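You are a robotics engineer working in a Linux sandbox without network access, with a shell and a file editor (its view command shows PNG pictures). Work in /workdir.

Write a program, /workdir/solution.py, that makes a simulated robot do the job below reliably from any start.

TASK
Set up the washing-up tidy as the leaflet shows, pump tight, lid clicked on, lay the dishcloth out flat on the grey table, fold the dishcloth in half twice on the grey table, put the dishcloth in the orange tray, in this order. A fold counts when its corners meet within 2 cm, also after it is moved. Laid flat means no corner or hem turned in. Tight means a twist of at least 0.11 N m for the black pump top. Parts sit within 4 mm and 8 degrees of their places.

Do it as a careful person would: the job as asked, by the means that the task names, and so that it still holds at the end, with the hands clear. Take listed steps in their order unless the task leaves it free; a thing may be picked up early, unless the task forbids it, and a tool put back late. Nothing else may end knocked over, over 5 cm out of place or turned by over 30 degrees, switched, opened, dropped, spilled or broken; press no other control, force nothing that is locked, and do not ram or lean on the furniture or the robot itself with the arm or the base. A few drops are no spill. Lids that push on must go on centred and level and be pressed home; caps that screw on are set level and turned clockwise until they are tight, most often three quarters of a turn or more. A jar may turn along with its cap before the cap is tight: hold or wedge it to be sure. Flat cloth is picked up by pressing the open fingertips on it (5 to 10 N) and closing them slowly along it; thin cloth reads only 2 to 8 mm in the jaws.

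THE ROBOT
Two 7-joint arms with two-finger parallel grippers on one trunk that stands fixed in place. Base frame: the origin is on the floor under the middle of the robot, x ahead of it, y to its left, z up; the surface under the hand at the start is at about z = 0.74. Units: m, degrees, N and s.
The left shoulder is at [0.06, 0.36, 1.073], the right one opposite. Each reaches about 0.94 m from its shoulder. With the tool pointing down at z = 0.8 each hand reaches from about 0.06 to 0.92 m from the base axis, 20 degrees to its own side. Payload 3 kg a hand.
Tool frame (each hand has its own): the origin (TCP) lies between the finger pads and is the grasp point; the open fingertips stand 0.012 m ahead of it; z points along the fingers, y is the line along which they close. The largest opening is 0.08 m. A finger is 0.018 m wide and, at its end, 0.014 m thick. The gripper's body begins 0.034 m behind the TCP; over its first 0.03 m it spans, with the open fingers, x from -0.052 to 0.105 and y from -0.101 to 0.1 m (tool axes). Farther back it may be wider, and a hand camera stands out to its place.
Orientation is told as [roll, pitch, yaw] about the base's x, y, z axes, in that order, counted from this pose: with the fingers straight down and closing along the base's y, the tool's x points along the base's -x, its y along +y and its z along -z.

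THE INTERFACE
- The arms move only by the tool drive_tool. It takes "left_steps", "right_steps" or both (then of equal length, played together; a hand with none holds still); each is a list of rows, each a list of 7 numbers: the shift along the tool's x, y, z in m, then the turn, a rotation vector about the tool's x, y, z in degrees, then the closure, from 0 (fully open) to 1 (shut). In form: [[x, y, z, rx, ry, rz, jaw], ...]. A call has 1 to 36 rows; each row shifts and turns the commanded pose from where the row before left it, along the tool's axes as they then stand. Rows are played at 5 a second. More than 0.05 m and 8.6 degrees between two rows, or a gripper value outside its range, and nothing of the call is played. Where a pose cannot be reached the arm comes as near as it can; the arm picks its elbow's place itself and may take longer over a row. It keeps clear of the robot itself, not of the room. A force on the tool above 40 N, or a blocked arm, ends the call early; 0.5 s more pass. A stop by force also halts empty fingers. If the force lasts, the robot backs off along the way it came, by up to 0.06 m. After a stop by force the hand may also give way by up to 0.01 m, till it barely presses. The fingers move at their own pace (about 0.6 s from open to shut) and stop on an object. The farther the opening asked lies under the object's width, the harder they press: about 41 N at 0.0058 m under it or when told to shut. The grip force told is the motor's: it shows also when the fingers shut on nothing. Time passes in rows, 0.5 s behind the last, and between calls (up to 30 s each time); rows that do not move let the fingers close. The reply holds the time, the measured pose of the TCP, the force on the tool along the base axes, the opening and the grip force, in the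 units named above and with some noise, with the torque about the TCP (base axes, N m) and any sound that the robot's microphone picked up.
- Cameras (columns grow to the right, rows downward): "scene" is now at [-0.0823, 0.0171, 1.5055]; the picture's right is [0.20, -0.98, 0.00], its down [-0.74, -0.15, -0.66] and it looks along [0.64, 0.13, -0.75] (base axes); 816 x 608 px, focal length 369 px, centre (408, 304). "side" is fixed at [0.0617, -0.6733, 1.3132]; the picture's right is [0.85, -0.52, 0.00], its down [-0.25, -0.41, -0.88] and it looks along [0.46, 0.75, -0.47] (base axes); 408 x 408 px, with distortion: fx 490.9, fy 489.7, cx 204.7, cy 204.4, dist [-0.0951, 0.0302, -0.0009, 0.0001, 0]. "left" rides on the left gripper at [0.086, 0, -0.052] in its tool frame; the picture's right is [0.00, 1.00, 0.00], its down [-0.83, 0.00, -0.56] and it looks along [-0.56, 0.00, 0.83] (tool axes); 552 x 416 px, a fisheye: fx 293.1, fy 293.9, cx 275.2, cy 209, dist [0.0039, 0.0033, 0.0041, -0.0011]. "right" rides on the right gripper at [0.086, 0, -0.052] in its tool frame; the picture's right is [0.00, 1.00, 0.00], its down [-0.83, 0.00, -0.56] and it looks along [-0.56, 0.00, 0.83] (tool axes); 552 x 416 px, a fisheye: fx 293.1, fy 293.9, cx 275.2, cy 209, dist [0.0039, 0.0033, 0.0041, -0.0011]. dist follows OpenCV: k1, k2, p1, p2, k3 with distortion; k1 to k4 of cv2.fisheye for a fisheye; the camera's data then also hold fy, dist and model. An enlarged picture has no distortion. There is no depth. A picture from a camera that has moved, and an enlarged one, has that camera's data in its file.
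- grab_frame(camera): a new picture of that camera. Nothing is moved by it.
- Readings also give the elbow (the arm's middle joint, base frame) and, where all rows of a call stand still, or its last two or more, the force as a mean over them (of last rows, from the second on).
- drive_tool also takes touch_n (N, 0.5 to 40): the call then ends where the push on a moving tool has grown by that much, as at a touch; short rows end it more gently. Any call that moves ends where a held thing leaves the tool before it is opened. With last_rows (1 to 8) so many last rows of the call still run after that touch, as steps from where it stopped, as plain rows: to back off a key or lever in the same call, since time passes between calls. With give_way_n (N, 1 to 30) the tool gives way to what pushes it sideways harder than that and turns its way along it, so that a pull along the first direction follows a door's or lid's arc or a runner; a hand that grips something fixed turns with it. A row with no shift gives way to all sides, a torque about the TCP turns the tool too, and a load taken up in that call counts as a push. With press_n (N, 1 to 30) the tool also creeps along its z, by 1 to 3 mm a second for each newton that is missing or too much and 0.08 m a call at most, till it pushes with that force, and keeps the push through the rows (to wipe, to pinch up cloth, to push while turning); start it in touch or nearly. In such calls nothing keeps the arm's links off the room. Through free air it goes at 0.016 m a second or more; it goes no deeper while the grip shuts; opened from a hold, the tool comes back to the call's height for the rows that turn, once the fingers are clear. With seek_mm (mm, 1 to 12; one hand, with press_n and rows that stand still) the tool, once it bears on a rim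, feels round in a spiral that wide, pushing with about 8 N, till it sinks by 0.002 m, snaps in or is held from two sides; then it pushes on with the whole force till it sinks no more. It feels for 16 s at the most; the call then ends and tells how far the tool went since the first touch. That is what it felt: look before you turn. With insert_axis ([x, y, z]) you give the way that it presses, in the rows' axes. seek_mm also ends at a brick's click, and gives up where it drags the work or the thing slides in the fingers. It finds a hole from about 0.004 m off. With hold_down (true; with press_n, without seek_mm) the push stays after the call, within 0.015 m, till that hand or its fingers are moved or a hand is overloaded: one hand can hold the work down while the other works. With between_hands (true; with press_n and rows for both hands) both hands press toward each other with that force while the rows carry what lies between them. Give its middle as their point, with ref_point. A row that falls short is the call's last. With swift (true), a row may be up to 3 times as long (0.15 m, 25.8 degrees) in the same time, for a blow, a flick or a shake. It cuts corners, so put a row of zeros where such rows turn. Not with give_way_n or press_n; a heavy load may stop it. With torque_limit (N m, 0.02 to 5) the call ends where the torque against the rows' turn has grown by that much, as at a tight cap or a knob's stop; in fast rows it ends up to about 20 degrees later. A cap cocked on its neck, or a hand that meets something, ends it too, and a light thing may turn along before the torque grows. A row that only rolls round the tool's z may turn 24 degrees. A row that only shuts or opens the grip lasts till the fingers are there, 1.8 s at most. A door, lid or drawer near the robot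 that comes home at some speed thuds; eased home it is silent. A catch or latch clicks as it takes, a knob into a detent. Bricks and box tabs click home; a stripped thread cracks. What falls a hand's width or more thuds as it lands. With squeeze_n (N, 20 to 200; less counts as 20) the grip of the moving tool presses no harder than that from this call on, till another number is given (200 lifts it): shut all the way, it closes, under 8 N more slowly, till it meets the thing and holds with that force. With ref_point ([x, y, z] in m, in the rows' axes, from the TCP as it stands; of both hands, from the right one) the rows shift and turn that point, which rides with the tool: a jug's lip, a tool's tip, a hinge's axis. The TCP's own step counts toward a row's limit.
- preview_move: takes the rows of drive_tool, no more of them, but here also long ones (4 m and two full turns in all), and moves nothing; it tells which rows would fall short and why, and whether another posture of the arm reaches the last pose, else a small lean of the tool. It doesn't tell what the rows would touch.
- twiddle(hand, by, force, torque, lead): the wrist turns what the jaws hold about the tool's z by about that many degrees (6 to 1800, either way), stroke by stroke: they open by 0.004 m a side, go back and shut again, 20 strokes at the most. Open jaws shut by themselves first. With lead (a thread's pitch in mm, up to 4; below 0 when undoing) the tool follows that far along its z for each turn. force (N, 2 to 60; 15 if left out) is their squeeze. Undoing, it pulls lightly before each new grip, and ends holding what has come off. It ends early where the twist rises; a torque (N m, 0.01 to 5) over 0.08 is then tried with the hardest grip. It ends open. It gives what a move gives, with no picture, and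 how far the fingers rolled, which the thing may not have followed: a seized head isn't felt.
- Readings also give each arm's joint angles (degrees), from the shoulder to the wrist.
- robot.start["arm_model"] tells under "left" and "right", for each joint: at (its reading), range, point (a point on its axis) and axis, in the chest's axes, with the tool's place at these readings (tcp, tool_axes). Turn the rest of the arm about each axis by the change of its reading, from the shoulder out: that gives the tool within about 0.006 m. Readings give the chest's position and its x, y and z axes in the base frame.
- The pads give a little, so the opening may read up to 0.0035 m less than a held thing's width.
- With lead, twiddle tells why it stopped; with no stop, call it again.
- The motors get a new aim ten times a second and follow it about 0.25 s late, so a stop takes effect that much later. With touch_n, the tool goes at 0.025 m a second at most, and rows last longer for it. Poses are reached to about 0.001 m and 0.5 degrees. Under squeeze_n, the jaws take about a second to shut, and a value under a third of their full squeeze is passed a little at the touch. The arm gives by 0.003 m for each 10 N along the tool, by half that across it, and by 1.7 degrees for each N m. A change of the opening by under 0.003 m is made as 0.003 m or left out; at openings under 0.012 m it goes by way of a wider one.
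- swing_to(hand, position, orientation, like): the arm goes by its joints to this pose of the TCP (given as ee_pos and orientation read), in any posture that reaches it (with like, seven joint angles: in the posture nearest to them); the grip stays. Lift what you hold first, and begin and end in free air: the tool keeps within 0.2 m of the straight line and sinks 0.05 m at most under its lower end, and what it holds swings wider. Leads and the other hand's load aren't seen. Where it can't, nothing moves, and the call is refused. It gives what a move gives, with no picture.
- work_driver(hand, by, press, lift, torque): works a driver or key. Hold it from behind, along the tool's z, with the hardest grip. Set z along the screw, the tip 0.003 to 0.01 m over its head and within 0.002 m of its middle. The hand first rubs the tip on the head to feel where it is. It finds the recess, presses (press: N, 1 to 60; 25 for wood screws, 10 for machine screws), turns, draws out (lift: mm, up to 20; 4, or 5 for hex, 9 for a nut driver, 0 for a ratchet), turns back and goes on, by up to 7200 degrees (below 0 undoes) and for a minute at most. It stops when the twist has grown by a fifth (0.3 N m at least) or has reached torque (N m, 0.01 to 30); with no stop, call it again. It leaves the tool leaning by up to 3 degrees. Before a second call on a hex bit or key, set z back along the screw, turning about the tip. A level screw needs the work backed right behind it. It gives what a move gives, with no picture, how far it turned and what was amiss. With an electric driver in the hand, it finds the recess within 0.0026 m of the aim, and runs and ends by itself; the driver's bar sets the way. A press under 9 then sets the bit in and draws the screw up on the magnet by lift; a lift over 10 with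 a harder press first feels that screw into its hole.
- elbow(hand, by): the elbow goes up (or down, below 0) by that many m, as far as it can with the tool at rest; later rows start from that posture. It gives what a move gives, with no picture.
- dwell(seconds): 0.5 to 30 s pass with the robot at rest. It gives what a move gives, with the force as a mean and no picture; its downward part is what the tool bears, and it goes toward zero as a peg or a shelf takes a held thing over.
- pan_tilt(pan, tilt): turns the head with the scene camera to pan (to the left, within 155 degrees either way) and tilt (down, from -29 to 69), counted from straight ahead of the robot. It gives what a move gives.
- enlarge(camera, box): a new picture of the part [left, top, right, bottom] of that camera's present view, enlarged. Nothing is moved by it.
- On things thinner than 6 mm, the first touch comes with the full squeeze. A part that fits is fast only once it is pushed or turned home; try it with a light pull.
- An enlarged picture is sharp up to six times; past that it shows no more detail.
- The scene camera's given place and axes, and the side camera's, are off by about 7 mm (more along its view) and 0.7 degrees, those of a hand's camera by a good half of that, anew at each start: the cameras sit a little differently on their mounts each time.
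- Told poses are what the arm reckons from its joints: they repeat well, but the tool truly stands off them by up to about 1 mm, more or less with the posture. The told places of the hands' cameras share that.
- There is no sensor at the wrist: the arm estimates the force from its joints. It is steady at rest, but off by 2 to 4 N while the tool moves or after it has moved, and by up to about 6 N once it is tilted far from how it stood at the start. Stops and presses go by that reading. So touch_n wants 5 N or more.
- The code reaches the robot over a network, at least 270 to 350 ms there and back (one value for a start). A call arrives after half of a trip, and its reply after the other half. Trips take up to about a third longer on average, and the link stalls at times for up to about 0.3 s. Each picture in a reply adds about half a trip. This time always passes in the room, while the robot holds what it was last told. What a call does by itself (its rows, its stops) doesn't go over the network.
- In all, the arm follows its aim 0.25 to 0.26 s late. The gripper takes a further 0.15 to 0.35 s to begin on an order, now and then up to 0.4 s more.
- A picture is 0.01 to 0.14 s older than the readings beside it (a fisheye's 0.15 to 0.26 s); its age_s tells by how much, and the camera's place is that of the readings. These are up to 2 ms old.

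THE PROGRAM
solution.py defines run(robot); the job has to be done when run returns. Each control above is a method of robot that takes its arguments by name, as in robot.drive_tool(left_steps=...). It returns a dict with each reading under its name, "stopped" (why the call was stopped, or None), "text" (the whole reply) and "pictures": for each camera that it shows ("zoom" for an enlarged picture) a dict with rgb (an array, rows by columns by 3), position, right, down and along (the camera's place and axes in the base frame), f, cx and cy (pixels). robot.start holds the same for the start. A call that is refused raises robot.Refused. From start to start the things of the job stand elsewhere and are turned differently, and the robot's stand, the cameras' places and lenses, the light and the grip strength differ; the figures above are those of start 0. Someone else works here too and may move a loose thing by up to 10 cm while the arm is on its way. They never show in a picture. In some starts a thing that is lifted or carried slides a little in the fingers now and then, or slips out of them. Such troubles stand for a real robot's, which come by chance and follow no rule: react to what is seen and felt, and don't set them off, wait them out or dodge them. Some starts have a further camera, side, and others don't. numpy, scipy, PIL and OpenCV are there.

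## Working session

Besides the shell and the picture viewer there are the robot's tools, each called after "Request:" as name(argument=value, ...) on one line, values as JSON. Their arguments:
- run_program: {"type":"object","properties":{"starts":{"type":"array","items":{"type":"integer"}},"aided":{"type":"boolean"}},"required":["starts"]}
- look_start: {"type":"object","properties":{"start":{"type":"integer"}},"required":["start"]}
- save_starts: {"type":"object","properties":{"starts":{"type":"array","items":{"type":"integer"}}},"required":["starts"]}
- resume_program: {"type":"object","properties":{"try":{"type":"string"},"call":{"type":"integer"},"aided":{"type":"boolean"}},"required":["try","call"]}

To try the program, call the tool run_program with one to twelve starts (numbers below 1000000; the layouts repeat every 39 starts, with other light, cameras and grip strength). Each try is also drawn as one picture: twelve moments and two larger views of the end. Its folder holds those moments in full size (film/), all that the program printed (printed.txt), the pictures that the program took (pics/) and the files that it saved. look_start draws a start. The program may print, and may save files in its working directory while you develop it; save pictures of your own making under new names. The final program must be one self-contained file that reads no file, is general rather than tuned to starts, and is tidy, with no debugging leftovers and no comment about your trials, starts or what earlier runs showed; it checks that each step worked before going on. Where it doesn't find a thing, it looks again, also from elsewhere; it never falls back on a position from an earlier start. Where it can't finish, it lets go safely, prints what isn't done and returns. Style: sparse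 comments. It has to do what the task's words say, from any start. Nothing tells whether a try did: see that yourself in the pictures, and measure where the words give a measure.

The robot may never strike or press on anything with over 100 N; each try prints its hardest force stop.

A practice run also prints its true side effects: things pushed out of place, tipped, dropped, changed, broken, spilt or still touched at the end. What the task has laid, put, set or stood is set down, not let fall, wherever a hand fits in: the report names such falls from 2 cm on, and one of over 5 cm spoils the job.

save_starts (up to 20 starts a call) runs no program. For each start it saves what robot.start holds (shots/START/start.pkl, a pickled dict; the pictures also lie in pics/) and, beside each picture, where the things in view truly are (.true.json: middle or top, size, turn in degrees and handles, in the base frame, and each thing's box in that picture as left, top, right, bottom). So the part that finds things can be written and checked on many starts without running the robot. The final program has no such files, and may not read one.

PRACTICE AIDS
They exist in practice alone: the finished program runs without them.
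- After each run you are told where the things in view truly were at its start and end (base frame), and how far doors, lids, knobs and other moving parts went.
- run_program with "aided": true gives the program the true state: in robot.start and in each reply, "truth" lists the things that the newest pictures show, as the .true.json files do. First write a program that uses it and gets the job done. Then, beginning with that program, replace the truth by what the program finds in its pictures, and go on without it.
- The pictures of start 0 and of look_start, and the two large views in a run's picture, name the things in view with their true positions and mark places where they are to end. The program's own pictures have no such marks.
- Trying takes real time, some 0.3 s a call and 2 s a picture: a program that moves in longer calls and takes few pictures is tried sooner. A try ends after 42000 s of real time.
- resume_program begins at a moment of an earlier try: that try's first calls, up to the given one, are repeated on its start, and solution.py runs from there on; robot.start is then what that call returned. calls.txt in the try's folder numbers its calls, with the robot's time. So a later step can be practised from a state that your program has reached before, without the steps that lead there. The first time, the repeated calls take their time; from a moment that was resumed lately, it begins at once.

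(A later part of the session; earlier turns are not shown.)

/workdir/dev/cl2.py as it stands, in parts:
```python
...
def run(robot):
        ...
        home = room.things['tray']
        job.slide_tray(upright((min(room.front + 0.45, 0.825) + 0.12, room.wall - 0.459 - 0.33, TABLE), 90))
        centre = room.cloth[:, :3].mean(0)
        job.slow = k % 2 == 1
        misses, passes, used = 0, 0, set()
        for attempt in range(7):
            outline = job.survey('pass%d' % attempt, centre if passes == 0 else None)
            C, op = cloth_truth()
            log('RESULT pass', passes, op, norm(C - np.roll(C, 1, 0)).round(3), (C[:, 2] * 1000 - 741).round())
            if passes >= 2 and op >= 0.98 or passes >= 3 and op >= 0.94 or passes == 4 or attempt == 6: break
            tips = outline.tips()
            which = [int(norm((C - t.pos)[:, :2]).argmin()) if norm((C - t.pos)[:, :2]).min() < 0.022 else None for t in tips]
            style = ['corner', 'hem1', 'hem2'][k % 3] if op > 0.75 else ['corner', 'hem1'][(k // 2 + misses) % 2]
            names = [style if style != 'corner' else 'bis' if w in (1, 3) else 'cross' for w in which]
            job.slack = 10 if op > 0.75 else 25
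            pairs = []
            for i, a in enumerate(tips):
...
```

View /workdir/dev/v/a.png

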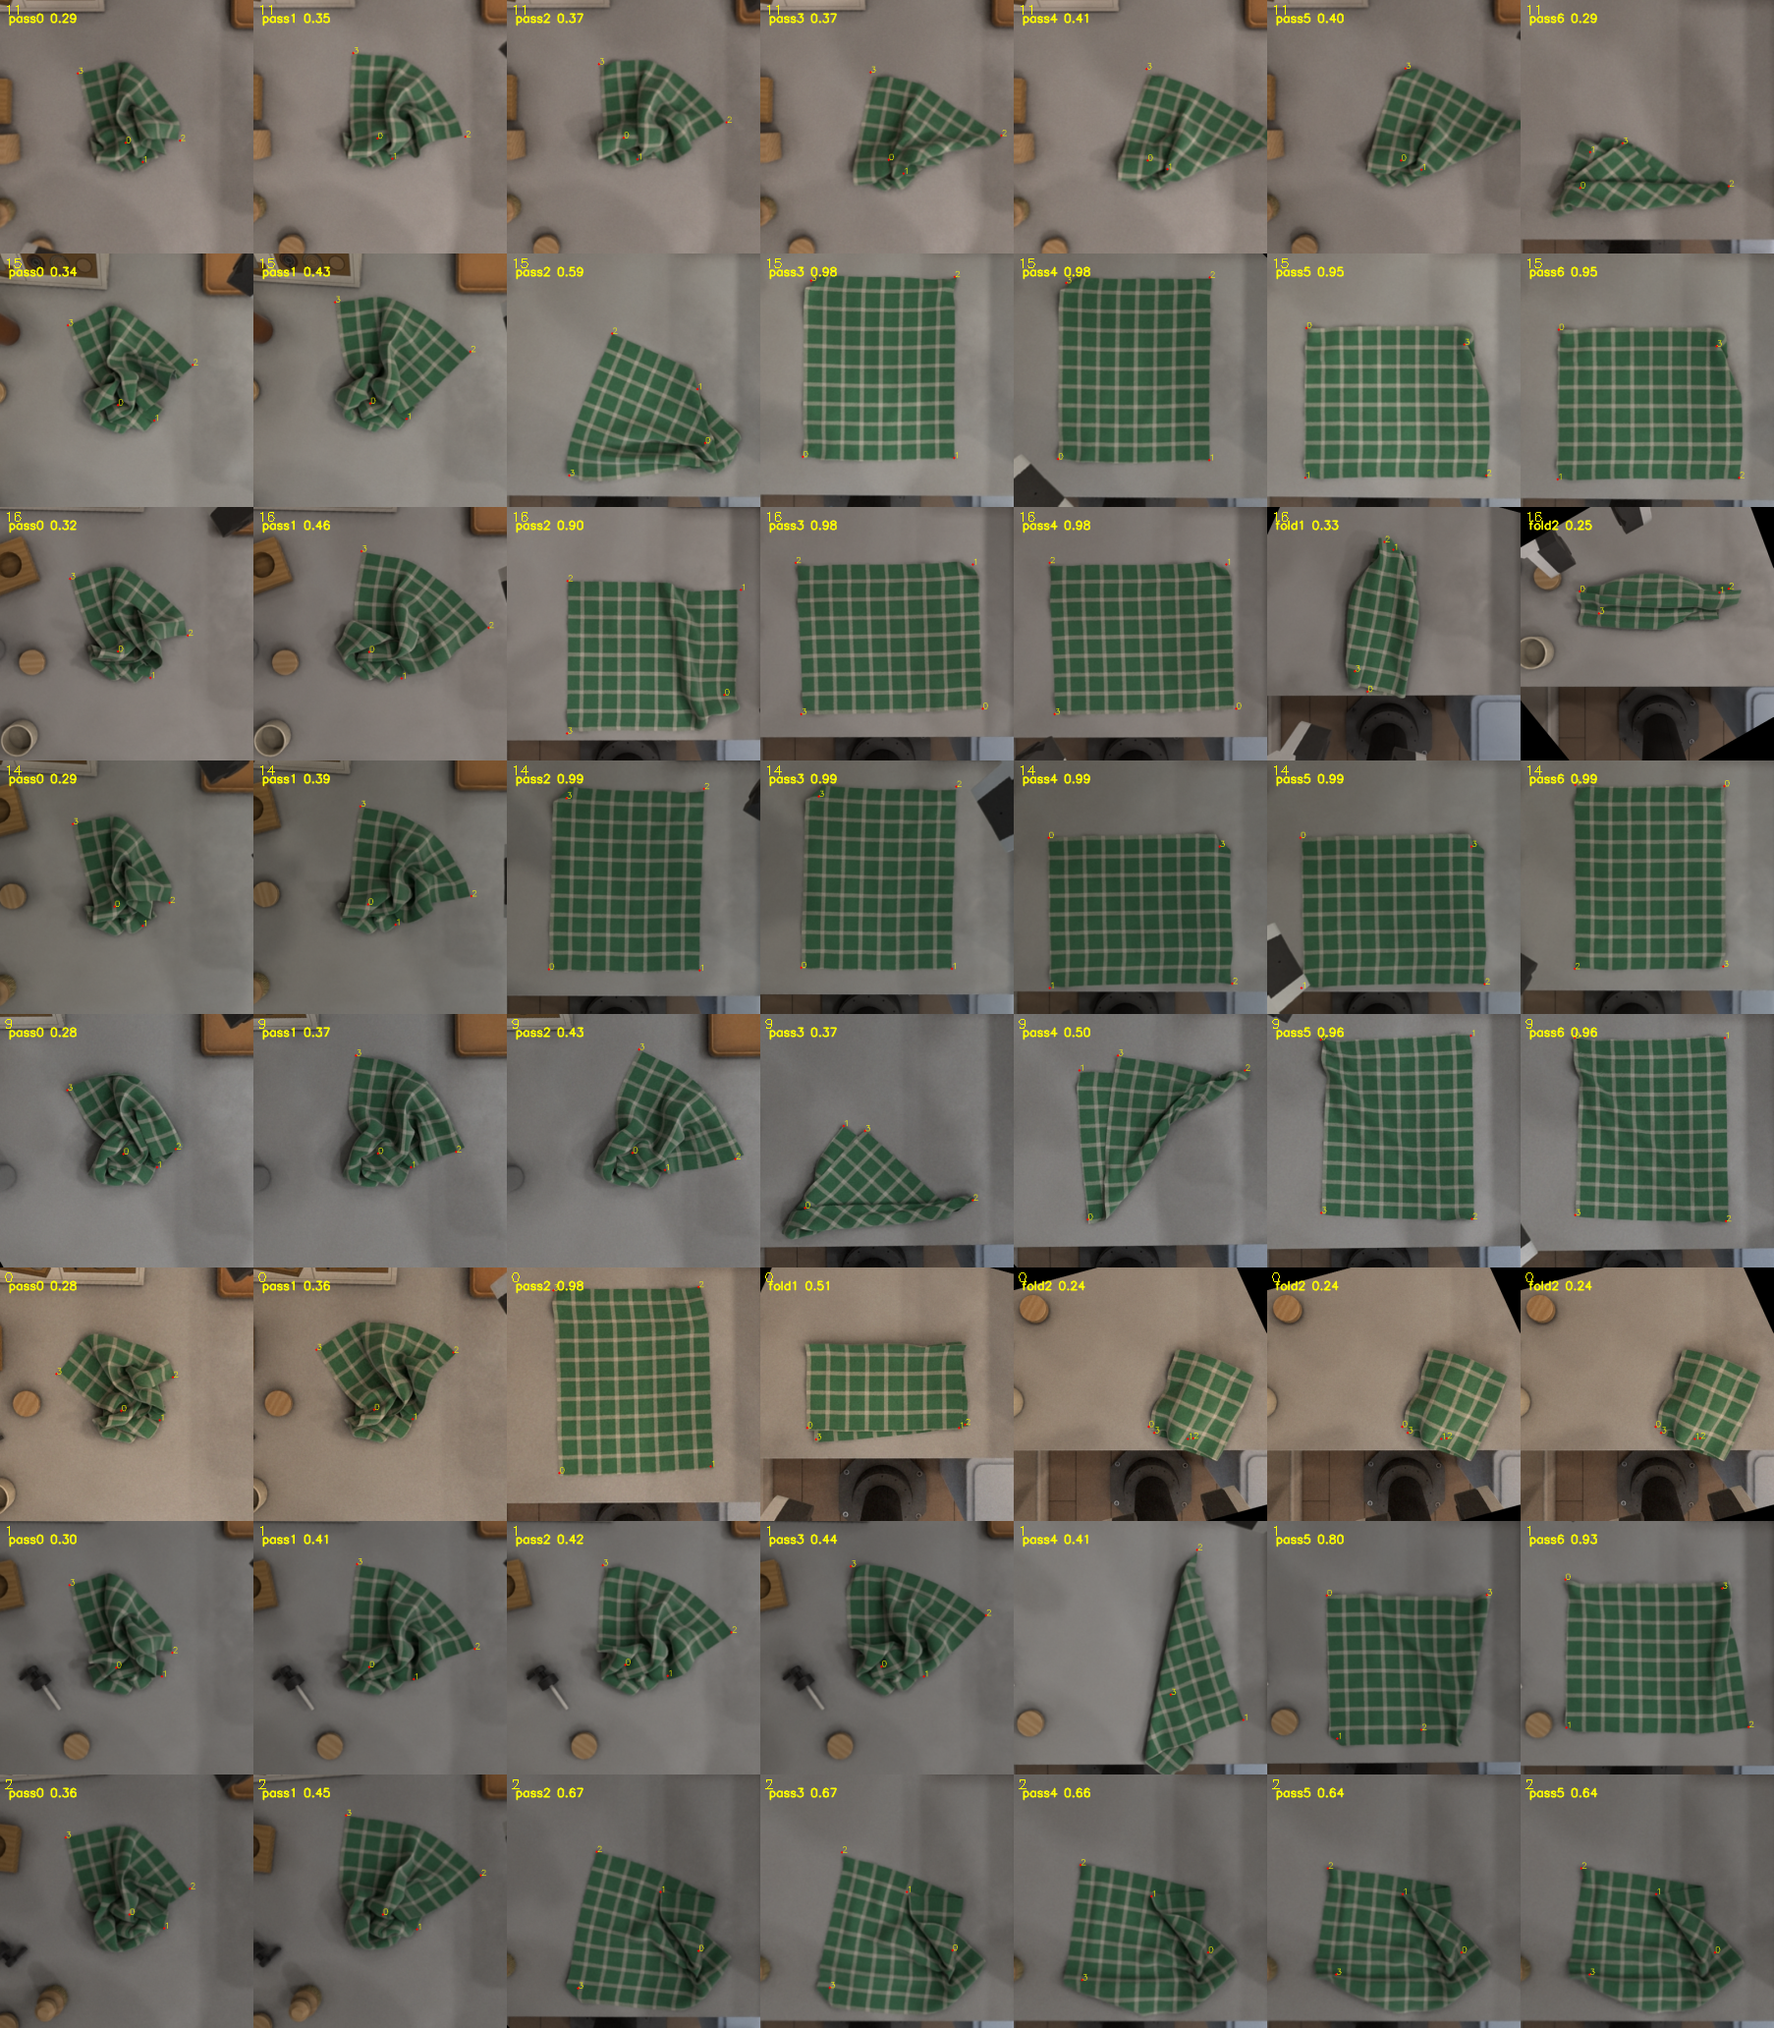

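```bash
cd /workdir; grep -n "NIPS\b" -A3 dev/cl1.py dev/cl2.py | head -30 | cut -c1-220; for r in 014 015; do echo "=== $r"; grep -hE "^CHOSEN|HELD|SPAN|^RESULT pass" runs/${r}_start*/log.txt | cut -c1-110 | awk '/CHOSEN/{printf "\n"} {printf "%s ", $0}' | sed "s/CHOSEN//; s/   HELD//; s/   SPAN/S/; s/RESULT pass//; s/[(')]//g" | cut -c1-190 | head -60; echo; done
```

```text
dev/cl2.py:7:NIPS = {'bis': Nip(0.014, 0.014, 45, 0.036, (0.027, 0.027), 0, 0.022, 0.004),
dev/cl2.py-8-        'cross': Nip(0.022, 0.022, -45, 0.046, (0.022, 0.03), 0, 0, 0.004),
dev/cl2.py-9-        'hem1': Nip(0.028, 0.014, 0, 0.058, (0.057, 0.018), 0, 0.03, 0.008),
dev/cl2.py-10-        'hem2': Nip(0.055, 0.014, 0, 0.058, (0.084, 0.018), 0.022, 0.03, 0.04)}
--
dev/cl2.py:417:                    cost, plan = job.plan_spread([tips[n] for n in order], [NIPS[names[n]] for n in order], outline.centre, edge)
dev/cl2.py-418-                    if plan: log('   option', [(which[n], names[n]) for n in order], 'score %.2f cost %.1f' % (score, cost))
dev/cl2.py-419-                    if plan and plan[1]: plans.append((cost - 12 * score, [(which[n], names[n]) for n in order], plan))
dev/cl2.py-420-                if plans and min(p[0] for p in plans) + 12 * score < 12: break
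=== 014
 [0.0023, 0.0]    HELD [0.0023, 0.0]    HELD [0.0078, 0.0]    HELD [0.0023, 0.0]    HELD [0.002, 0.0023] S 0.205 toward    HELD [0.0035, 0.0027]    SPAN 0.273 toward    HELD [0.0004, 0.0027]

=== 015
 0 0.28 [0.136 0.072 0.082 0.212] [0. 7. 0. 0.] 
 [3, hem1, 2, hem1]  [l, 0.0074, r, 0.0037] S 0.236 edge 0.272 away  1 0.68 [0.328 0.155 0.205 0.268] [0. 6. 0. 4.] 
 [3, hem1, 0, hem1]  [l, 0.0023, r, 0.003] S 0.312 edge 0.348 toward  2 0.94 [0.323 0.265 0.327 0.256] [0. 0. 0. 1.] 
 [2, hem2, 1, hem2]  [l, 0.0037, r, 0.0039] S 0.321 edge 0.357 away  3 0.74 [0.326 0.206 0.329 0.203] [3. 0. 1. 3.] 
 [3, hem1, 0, hem1]  [l, 0.0025, r, 0.0025] S 0.311 edge 0.347 toward  4 0.93 [0.332 0.217 0.337 0.272] [0. 0. 2. 3.]    HELD [l, 0.0023, r, 0.0067]    HELD [l, 0.0094, r, 0.0037]    HELD [l
 [None, hem1, 1, hem1]  [l, 0.0035, r, 0.0]  0 0.36 [0.119 0.11  0.078 0.186] [0. 0. 0. 8.] 
 [None, cross, 2, cross]  [l, 0.0023, r, 0.0023] S 0.206 edge 0.266 away  1 0.89 [0.26  0.275 0.316 0.248] [0. 0. 7. 2.] 
 [0, cross, 1, bis]  [l, 0.0027, r, 0.0023] S 0.222 edge 0.279 toward  2 0.98 [0.323 0.271 0.332 0.252] [11.  0.  7. 16.]    HELD [r, 0.0023, l, 0.0027]    HELD [r, 0.0047, l, 0.0035]    HEL
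 [3, bis, 2, cross]  [l, 0.0023, r, 0.0078] S 0.214 edge 0.271 away  1 0.57 [0.297 0.195 0.087 0.272] [0. 0. 0. 2.] 
 [3, bis, 2, cross]  [l, 0.0023, r, 0.0072] S 0.224 edge 0.281 away  2 0.76 [0.333 0.255 0.176 0.275] [0. 0. 2. 1.] 
 [0, cross, 1, bis]  [l, 0.0025, r, 0.0022] S 0.217 edge 0.274 toward  3 0.98 [0.332 0.272 0.33  0.272] [10.  0.  2.  3.]    HELD [r, 0.0027, l, 0.0021]    HELD [r, 0.0051, l, 0.0068]    HEL
 [3, bis, 2, cross]  [l, 0.0027, r, 0.0034] S 0.214 edge 0.271 away  1 0.55 [0.29  0.205 0.094 0.237] [0. 0. 4. 7.] 
 [3, bis, 0, cross]  [l, 0.0027, r, 0.0084] S 0.265 edge 0.322 toward  2 0.82 [0.31  0.274 0.328 0.198] [ 2.  7.  7. 16.] 
 [2, hem1, 1, hem1]  [l, 0.0027, r, 0.003] S 0.315 edge 0.351 away  3 0.93 [0.322 0.259 0.327 0.253] [3. 9. 8. 7.] 
 [3, hem1, 0, hem1]  [l, 0.008, r, 0.0068] S 0.296 edge 0.332 toward  4 0.89 [0.315 0.255 0.328 0.225] [ 2. 10.  9.  4.]    HELD [l, 0.0027, r, 0.0027]    HELD [r, 0.0049, l, 0.0038]    HELD
 [3, hem1, 2, hem1]  [l, 0.0038, r, 0.0078] S 0.214 edge 0.250 away  1 0.32 [0.215 0.116 0.128 0.224] [0. 0. 0. 0.] 
 [3, hem1, 2, hem1]  [l, 0.0038, r, 0.0069] S 0.222 edge 0.258 away  2 0.37 [0.302 0.105 0.122 0.232] [0. 0. 1. 0.] 
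 [3, hem1, 2, hem1]  [l, 0.0025, r, 0.0069] S 0.213 edge 0.249 away  3 0.33 [0.296 0.1   0.142 0.237] [0. 0. 2. 1.] 
 [3, hem1, 2, hem1]  [l, 0.0025, r, 0.0059] S 0.212 edge 0.248 away  4 0.34 [0.272 0.104 0.144 0.229] [0. 0. 0. 0.] RESULT pass 0 0.29 [0.168 0.063 0.066 0.227] [ 0. 12.  0.  0.] 
 [3, bis, 2, cross]  [l, 0.0026, r, 0.0078] S 0.215 edge 0.272 away  1 0.56 [0.328 0.087 0.22  0.271] [0. 0. 0. 0.] 
 [3, bis, 0, cross]  [l, 0.0023, r, 0.0034] S 0.278 edge 0.335 toward  2 0.99 [0.334 0.273 0.329 0.275] [6. 3. 0. 4.]    HELD [l, 0.0023, r, 0.0022]    HELD [l, 0.0047, r, 0.0075]    HELD [l
 [3, bis, 2, cross]  [l, 0.0024, r, 0.0036] S 0.224 edge 0.281 away  1 0.91 [0.33  0.274 0.278 0.271] [2. 0. 7. 0.] 
 [0, hem2, 1, hem2]  [l, 0.003, r, 0.003] S 0.240 edge 0.276 toward  2 0.79 [0.27  0.273 0.255 0.273] [11.  1.  8.  0.] 
 [3, hem2, 2, hem2]  [l, 0.0027, r, 0.003] S 0.247 edge 0.283 away  3 0.75 [0.214 0.272 0.238 0.277] [6. 0. 0. 0.] 
 [0, cross, 1, bis]  [l, 0.0027, r, 0.0021] S 0.227 edge 0.284 toward  4 0.97 [0.28  0.272 0.331 0.254] [8. 0. 5. 0.]    HELD [r, 0.0027, l, 0.0021]    HELD [r, 0.0045, l, 0.0039]    HELD [l
 [3, hem1, 2, hem1]  [l, 0.0024, r, 0.0024] S 0.239 edge 0.275 away  1 0.95 [0.329 0.272 0.301 0.272] [0. 0. 0. 0.] 
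 [0, cross, 1, bis]  [l, 0.0027, r, 0.0024] S 0.220 edge 0.277 toward  2 0.92 [0.272 0.27  0.299 0.269] [8. 0. 0. 0.] 
 [1, bis, 2, cross]  [l, 0.0024, r, 0.0024] S 0.271 edge 0.328 toward  3 0.99 [0.325 0.269 0.335 0.275] [8. 0. 0. 0.]    HELD [r, 0.003, l, 0.003]    HELD [r, 0.0111, l, 0.0039]    HELD [r, 
 [None, hem1, None, hem1]  [l, 0.0025, r, 0.005] S 0.298 edge 0.334 toward  1 0.41 [0.284 0.219 0.198 0.253] [ 2. 26.  1. 20.] 
 [3, hem1, 0, hem1]  [l, 0.0031, r, 0.0099] S 0.266 edge 0.302 away  2 0.64 [0.268 0.27  0.137 0.249] [0. 0. 1. 2.] 
 [1, hem1, 0, hem1]  [l, 0.0025, r, 0.0031] S 0.248 edge 0.284 toward  3 0.93 [0.32  0.258 0.293 0.264] [ 0.  0.  6. 11.] 
 [2, hem1, 3, hem1]  [l, 0.0034, r, 0.0028] S 0.251 edge 0.287 away  4 0.9 [0.28  0.267 0.312 0.261] [ 0. 11. 10.  0.]    HELD [r, 0.0031, l, 0.0028]    HELD [r, 0.0068, l, 0.0065]    HELD [
 [2, hem1, 0, hem1]  0 0.26 [0.116 0.055 0.046 0.171] [ 0. 18.  0.  0.] 
 [3, bis, 2, cross]  [l, 0.0032, r, 0.0077] S 0.208 edge 0.265 away  1 0.52 [0.178 0.167 0.082 0.238] [ 1. 22.  0.  0.] 
 [3, bis, 2, cross]  [l, 0.0029, r, 0.002] S 0.224 edge 0.281 away  2 0.95 [0.314 0.269 0.309 0.233] [ 0. 17.  0.  0.] 
 [0, cross, 1, bis]  [l, 0.0023, r, 0.002] S 0.232 edge 0.289 toward  3 0.98 [0.32  0.265 0.328 0.241] [ 7. 21.  0.  0.]    HELD [r, 0.0025, l, 0.0022]    HELD [r, 0.0036, l, 0.0034]    HELD
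 [3, bis, 2, cross]  [l, 0.0024, r, 0.0024] S 0.218 edge 0.275 away  1 0.79 [0.331 0.217 0.142 0.272] [0. 0. 0. 0.] 
 [3, hem1, 0, hem1]  [l, 0.0028, r, 0.0053] S 0.310 edge 0.346 toward  2 0.96 [0.328 0.263 0.325 0.256] [0. 4. 0. 1.] 
 [2, hem1, 1, hem1]  [l, 0.0049, r, 0.0032] S 0.301 edge 0.337 away  3 0.89 [0.334 0.266 0.327 0.203] [ 0.  1. 12.  3.] 
 [3, hem1, 0, hem1]  [l, 0.0032, r, 0.0028] S 0.324 edge 0.360 toward  4 0.97 [0.326 0.261 0.33  0.235] [0. 6. 0. 0.]    HELD [l, 0.0032, r, 0.0024]    HELD [l, 0.0101, r, 0.0042]    HELD [r
```

```bash
cd /workdir; for s in 14 3 10 15 16 7 8; do echo == $s; grep -hE "^RESULT|^CHOSEN|SPAN|TROUBLE|^STATE (hang|laid)" runs/016_start$s/log.txt | cut -c1-150 | awk 'NR>3' | head -24; done | cut -c1-150
```

```text
== 14
CHOSEN [('bis', 3), ('cross', 2)] away
   SPAN 0.222 edge 0.279 away
STATE hang 0.14 ( -32  128 -298) ( -34 -132 -292) (  26 -126    1) (  -1  113  -15)
STATE laid 0.92 (-308  135    0) (-298 -140    0) (  25 -125   34) (  -1  111   20)
RESULT pass 1 0.99 [0.313 0.274 0.33  0.251] z [0. 0. 5. 0.] off [ 2.  2.  5. 31.] misfit 0.073 [  0.   0.   4. 192.]
CHOSEN sweep 2 1
RESULT pass 1 0.99 [0.313 0.274 0.331 0.251] z [0. 0. 2. 0.] off [ 2.  2.  5. 31.] misfit 0.073 [  0.   0.   0. 200.]
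CHOSEN [('bis', 1), ('cross', 2)] toward
   SPAN 0.292 edge 0.349 toward
STATE hang 0.18 (  -4  163 -243) (  -4  150  -20) ( -20 -164    7) (  23 -150 -220)
STATE laid 0.93 ( 251  160    0) (  -3  150   16) ( -21 -162   43) ( 214 -150    0)
RESULT pass 2 0.99 [0.311 0.273 0.332 0.25 ] z [0. 0. 7. 0.] off [ 0.  2.  3. 29.] misfit 0.079 [  0.   0.  20. 192.]
CHOSEN sweep 2 1
RESULT pass 2 0.99 [0.311 0.273 0.333 0.251] z [0. 0. 3. 0.] off [ 2.  4.  2. 31.] misfit 0.084 [  0. 144.   0. 196.]
CHOSEN [('bis', 1), ('cross', 0)] away
   SPAN 0.227 edge 0.284 away
STATE hang 0.14 (  22 -132    8) (   6  115  -19) ( -22  131 -307) (  -6 -121 -282)
STATE laid 0.93 (  22 -131   43) (   5  115   16) (-313  124    2) (-292 -147    0)
RESULT pass 3 0.99 [0.328 0.271 0.334 0.27 ] z [10.  0.  2.  0.] off [1. 2. 2. 2.] misfit 0.063 [40.  4.  0. 28.]
CHOSEN sweep 0 1
RESULT pass 3 0.99 [0.329 0.272 0.334 0.27 ] z [7. 0. 2. 0.] off [2. 2. 2. 2.] misfit 0.063 [32.  8.  0. 32.]
RESULT fold1 [0.017 0.014 0.014 0.017] 0.49 0.763
RESULT fold2 0.034 [[-18.0, 1.0], [3.0, 11.0], [5.0, 7.0], [9.0, -20.0]] 0.26 0.768
RESULT moved 0.042 [[-9.0, 6.0], [5.0, 13.0], [-18.0, -2.0], [21.0, -17.0]] 0.26 0.775
== 3
CHOSEN [('bis', 3), ('cross', 2)] away
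   SPAN 0.228 edge 0.285 away
STATE hang 0.13 (  -1  112 -309) ( -28 -140 -289) (  10 -140   -6) (   1  115  -13)
STATE laid 0.92 (-310  130    0) (-298 -146    0) (  11 -139   31) (   1  114   22)
STATE hang0 0.15 (  -4  118 -310) ( -59 -134 -286) (  10 -132   -6) (   2  107  -12)
STATE hang 0.2 ( -37  121 -308) ( -80 -141 -282) (  10 -133   -6) (   2  106  -12)
STATE laid 0.92 (-308  130    0) (-297 -146    0) (  11 -139   30) (   1  114   23)
RESULT pass 1 0.99 [0.319 0.275 0.331 0.262] z [0. 0. 7. 0.] off [ 1.  1.  3. 21.] misfit 0.074 [  0.   0.  40. 104.]
CHOSEN sweep 2 0
RESULT pass 1 0.99 [0.319 0.275 0.332 0.264] z [0. 0. 2. 0.] off [ 1.  2.  2. 21.] misfit 0.063 [  0.   0.   0. 108.]
CHOSEN [('bis', 1), ('cross', 2)] toward
   SPAN 0.293 edge 0.350 toward
STATE hang 0.16 (  14  174 -237) (   5  152  -19) ( -16 -162  -15) (   5 -143 -233)
STATE laid 0.91 ( 244  168    0) (   4  151   16) ( -16 -161   22) ( 234 -160    0)
STATE hang0 0.19 (  -6  168 -236) (   4  145  -20) ( -16 -155  -13) (  18 -153 -230)
STATE hang 0.18 ( -27  167 -232) (   4  145  -20) ( -16 -155  -13) (  -3 -148 -228)
STATE laid 0.91 ( 243  169    0) (   4  151   16) ( -16 -162   22) ( 234 -160    0)
RESULT pass 2 0.99 [0.33  0.266 0.326 0.268] z [0. 0. 5. 0.] off [ 1. 11.  3.  8.] misfit 0.066 [  0. 200.   0.  28.]
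CHOSEN sweep 2 0
RESULT pass 2 0.99 [0.33  0.266 0.326 0.27 ] z [0. 0. 4. 0.] off [ 1. 12.  3.  7.] misfit 0.064 [  0. 200.   0.  28.]
CHOSEN [('cross', 0), ('bis', 3)] away
   SPAN 0.283 edge 0.340 away
STATE hang 0.15 (  14  164  -11) (  -8  136 -248) ( -60 -178 -228) (  -4 -152  -16)
STATE laid 0.93 (  14  164   25) (-252  148    0) (-244 -182    3) (  -3 -151   19)
== 10
CHOSEN [('bis', 1), ('cross', 2)] toward
   SPAN 0.294 edge 0.351 toward
STATE hang 0.14 (   1  156 -245) (  -5  150  -18) ( -18 -165   -2) (  20 -168 -239)
STATE laid 0.9 ( 249  153    0) (  -5  148   16) ( -17 -164   33) ( 227 -181    0)
RESULT pass 1 0.94 [0.335 0.271 0.306 0.26 ] z [0. 0. 0. 0.] off [ 4.  3. 13.  4.] misfit 0.152 [  0.  96. 388.   0.]
CHOSEN [('bis', 1), ('cross', 0)] away
   SPAN 0.228 edge 0.285 away
STATE hang 0.14 (  27 -124   -9) (   2  113  -14) ( -22  139 -291) ( -22 -129 -290)
STATE laid 0.92 (  27 -124   25) (   2  113   21) (-301  143    0) (-300 -132    0)
RESULT pass 2 0.97 [0.333 0.254 0.31  0.274] z [7. 0. 0. 0.] off [ 8. 26.  2.  3.] misfit 0.077 [  8. 248.   0.   0.]
CHOSEN sweep 0 1
RESULT pass 2 0.97 [0.334 0.254 0.31  0.274] z [3. 0. 0. 0.] off [ 9. 26.  2.  4.] misfit 0.075 [  0. 240.   4.   0.]
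CHOSEN [('bis', 3), ('cross', 0)] toward
   SPAN 0.296 edge 0.353 toward
STATE hang 0.17 ( -17 -164    6) (   6 -147 -224) (  20  162 -245) (  -4  152  -19)
STATE laid 0.91 ( -18 -163   42) ( 214 -150    0) ( 253  158    0) (  -2  151   15)
RESULT pass 3 0.99 [0.333 0.251 0.31  0.274] z [9. 0. 0. 0.] off [ 7. 27.  1.  4.] misfit 0.081 [ 48. 288.  24.   4.]
CHOSEN sweep 0 1
RESULT pass 3 0.99 [0.333 0.253 0.31  0.274] z [6. 0. 0. 0.] off [ 8. 27.  1.  4.] misfit 0.079 [ 12. 276.  24.   4.]
CHOSEN [('bis', 3), ('cross', 2)] away
   SPAN 0.233 edge 0.290 away
STATE hang 0.14 ( -26  135 -298) ( -12 -121 -275) (  25 -130  -12) (   2  116  -15)
STATE laid 0.92 (-307  134    4) (-295 -136    0) (  26 -128   21) (   1  114   20)
RESULT pass 4 0.99 [0.328 0.271 0.33  0.264] z [4. 0. 7. 0.] off [5. 1. 7. 7.] misfit 0.080 [  0.  60.  68. 136.]
== 15
CHOSEN [('bis', 3), ('hem', 0)] toward
   SPAN 0.210 edge 0.317 toward
STATE hang 0.18 (  27  -99  -34) (  10 -120 -102) (  50   -2 -218) (   2  108  -14)
STATE laid 0.51 (  32 -106    0) ( 109 -140    9) ( 231   27    0) (   2  107   23)
STATE hang0 0.19 (  29  -91  -41) (  13 -112 -107) (  26    2 -225) (   3  101  -14)
STATE hang 0.21 (  33  -90  -39) (  25 -104 -113) (  65   13 -224) (   3  101  -14)
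STATE laid 0.51 (  35  -99    2) ( 119 -114    0) ( 233   27    0) (   3  108   22)
RESULT pass 1 0.59 [0.254 0.099 0.185 0.27 ] z [0. 0. 0. 0.]
CHOSEN [('bis', 3), ('cross', 2)] away
   SPAN 0.227 edge 0.284 away
STATE hang 0.13 ( -27  125 -286) ( -35 -126 -297) (  15 -127   -4) (  -1  115  -15)
STATE laid 0.91 (-303  134    2) (-300 -138    1) (  16 -127   31) (   0  115   19)
STATE hang0 0.18 ( -61  132 -291) ( -54 -133 -295) (  16 -121   -4) (   0  107  -16)
STATE hang 0.13 ( -15  139 -292) (  -7 -129 -298) (  15 -120   -3) (   1  107  -15)
STATE laid 0.92 (-304  139    1) (-300 -136    1) (  16 -127   32) (  -0  114   18)
RESULT pass 2 0.98 [0.32  0.275 0.329 0.261] z [1. 1. 5. 0.] off [ 2.  2.  4. 16.] misfit 0.089 [ 24.   0. 148. 204.]
CHOSEN sweep 2 1
RESULT pass 2 0.98 [0.32  0.275 0.332 0.261] z [1. 1. 1. 0.] off [ 2.  1.  2. 16.] misfit 0.077 [ 20.   0.   0. 208.]
CHOSEN [('bis', 1), ('cross', 2)] toward
   SPAN 0.293 edge 0.350 toward
STATE hang 0.2 (  15  149 -249) (  -2  150  -20) ( -17 -163   10) (  23 -160 -222)
STATE laid 0.91 ( 251  154    2) (  -2  149   15) ( -16 -161   45) ( 213 -154    0)
STATE hang0 0.21 ( -15  148 -246) (  -2  143  -21) ( -16 -154   10) (  -1 -142 -215)
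STATE hang 0.2 (   2  153 -250) (  -1  143  -21) ( -17 -155   10) ( -15 -125 -215)
== 16
CHOSEN [('bis', 3), ('hem', 0)] toward
   SPAN 0.212 edge 0.319 toward
STATE hang 0.16 (  24 -120  -48) (  53 -124 -219) (  11  104 -253) (  -5  108  -22)
STATE laid 0.8 (  32 -139    0) ( 220 -188    0) ( 247  120    0) (  -3  108   15)
STATE hang0 0.15 (  24 -107  -53) (  37 -102 -227) (  28  118 -251) (  -4  101  -20)
STATE hang 0.15 (  19 -108  -54) (  58  -90 -225) ( -18  124 -248) (  -3  100  -20)
STATE laid 0.82 (  17 -141    0) ( 217 -196    0) ( 249  119    0) (  -2  107   16)
RESULT pass 1 0.9 [0.294 0.193 0.315 0.277] z [0. 0. 0. 0.] off [355. 406. 414. 406.] misfit 0.235 [  0.  68. 656.  64.]
CHOSEN [('cross', 2), ('bis', 1)] away
   SPAN 0.286 edge 0.343 away
STATE hang 0.18 (   0 -159 -230) (  -1 -144  -14) (  26  162    5) ( -17  161 -235)
STATE laid 0.92 (-245 -167    0) (  -1 -143   21) (  25  161   39) (-238  168    0)
STATE hang0 0.21 (   7 -163 -233) (  -2 -136  -15) (  25  154    5) (  -1  151 -234)
STATE hang 0.2 (  24 -163 -232) (  -0 -136  -15) (  25  154    5) ( -15  154 -234)
STATE laid 0.91 (-244 -168    0) (  -0 -143   20) (  24  159   41) (-238  167    0)
RESULT pass 2 0.98 [0.33  0.263 0.322 0.275] z [0. 0. 5. 0.] off [ 4. 11.  6.  4.] misfit 0.076 [  0. 300.   0.   0.]
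CHOSEN sweep 2 0
RESULT pass 2 0.98 [0.33  0.263 0.321 0.275] z [0. 0. 3. 0.] off [6. 9. 6. 1.] misfit 0.076 [  0. 296.   0.   0.]
RESULT fold1 [0.044 0.022 0.022 0.044] 0.33 0.785
RESULT fold2 0.271 [[9.0, 140.0], [7.0, -114.0], [14.0, -131.0], [-31.0, 105.0]] 0.25 0.786
RESULT moved 0.239 [[43.0, 121.0], [-17.0, -101.0], [-21.0, -109.0], [-5.0, 90.0]] 0.27 0.792
RESULT home 0.250
== 7
CHOSEN [('hem', 3), ('cross', 2)] away
RESULT pass 0 0.3 [0.146 0.064 0.09  0.208] z [1. 6. 0. 8.]
CHOSEN tug [-0.15 -0.99  0.  ]
RESULT pass 0 0.41 [0.166 0.065 0.162 0.244] z [1. 9. 1. 0.]
CHOSEN [('hem', 3), ('cross', 2)] away
RESULT pass 0 0.37 [0.174 0.067 0.151 0.208] z [ 0. 12.  9.  7.]
CHOSEN [('hem', None), ('hem', None)] toward
   SPAN 0.241 edge 0.401 toward
STATE hang 0.15 (  25  103  -28) ( -16   82 -172) (  -6 -120   13) (  41   27 -157)
STATE laid 0.33 (  45  100   16) ( 175   86    0) (  -7 -119   49) ( 164    8    7)
STATE hang0 0.17 (  33   99  -30) (  40   87 -183) (  -6 -112   13) (  44   30 -166)
STATE hang 0.16 (  31   99  -30) ( -30   78 -178) (  -5 -112   13) ( -17   25 -167)
STATE laid 0.34 (  48  107   14) ( 191   69    1) (  -7 -119   50) ( 167   22    6)
RESULT pass 1 0.41 [0.156 0.155 0.301 0.248] z [ 5.  1. 10.  7.]
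CHOSEN [('bis', 1), ('hem', 2)] away
   SPAN 0.210 edge 0.317 away
STATE hang 0.21 ( -42  115 -243) (   3  109  -22) (  40 -134  -57) (  10   57  -37)
STATE laid 0.52 (-244  123    7) (   4  109   16) (  25 -163   10) (   9   55    6)
STATE hang0 0.21 ( -40  125 -243) (   2  102  -19) (  40 -131  -56) (  18   59  -44)
STATE hang 0.24 ( -92  113 -236) (   2  101  -20) (  40 -131  -56) (  26   64  -40)
STATE laid 0.52 (-247  123    7) (   4  109   17) (  27 -161    7) (   8   58    6)
RESULT pass 2 0.56 [0.275 0.273 0.312 0.256] z [ 6.  1. 16.  0.]
CHOSEN [('cross', 0), ('bis', 1)] away
   SPAN 0.232 edge 0.289 away
== 8
CHOSEN tug [ 0.45 -0.89  0.  ]
RESULT pass 0 0.29 [0.159 0.115 0.025 0.241] z [0. 0. 0. 0.]
CHOSEN [('hem', None), ('hem', None)] toward
   SPAN 0.313 edge 0.473 toward
STATE hang 0.19 (  -8 -124  -83) (   6 -161  -74) (  42   58 -216) (  -8  157   10)
STATE laid 0.57 (  45 -124    5) (  43 -208    3) ( 215   81    0) ( -10  156   48)
STATE hang0 0.18 (  -5 -130  -91) (   6 -145  -74) (  15   62 -226) (  -8  149   10)
STATE hang 0.22 ( -13 -130  -93) (   8 -142  -72) (  60   64 -222) (  -8  149   10)
STATE laid 0.56 (  47 -126    6) (  41 -202    3) ( 214   82    0) (  -9  156   49)
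RESULT pass 1 0.67 [0.313 0.088 0.333 0.272] z [0. 5. 0. 0.]
CHOSEN [('cross', 2), ('bis', 1)] away
TROUBLE the right arm was stopped: stopped (right hand): the force on the tool passed its limit at 61 N (the readings are from after the stop); the co
```

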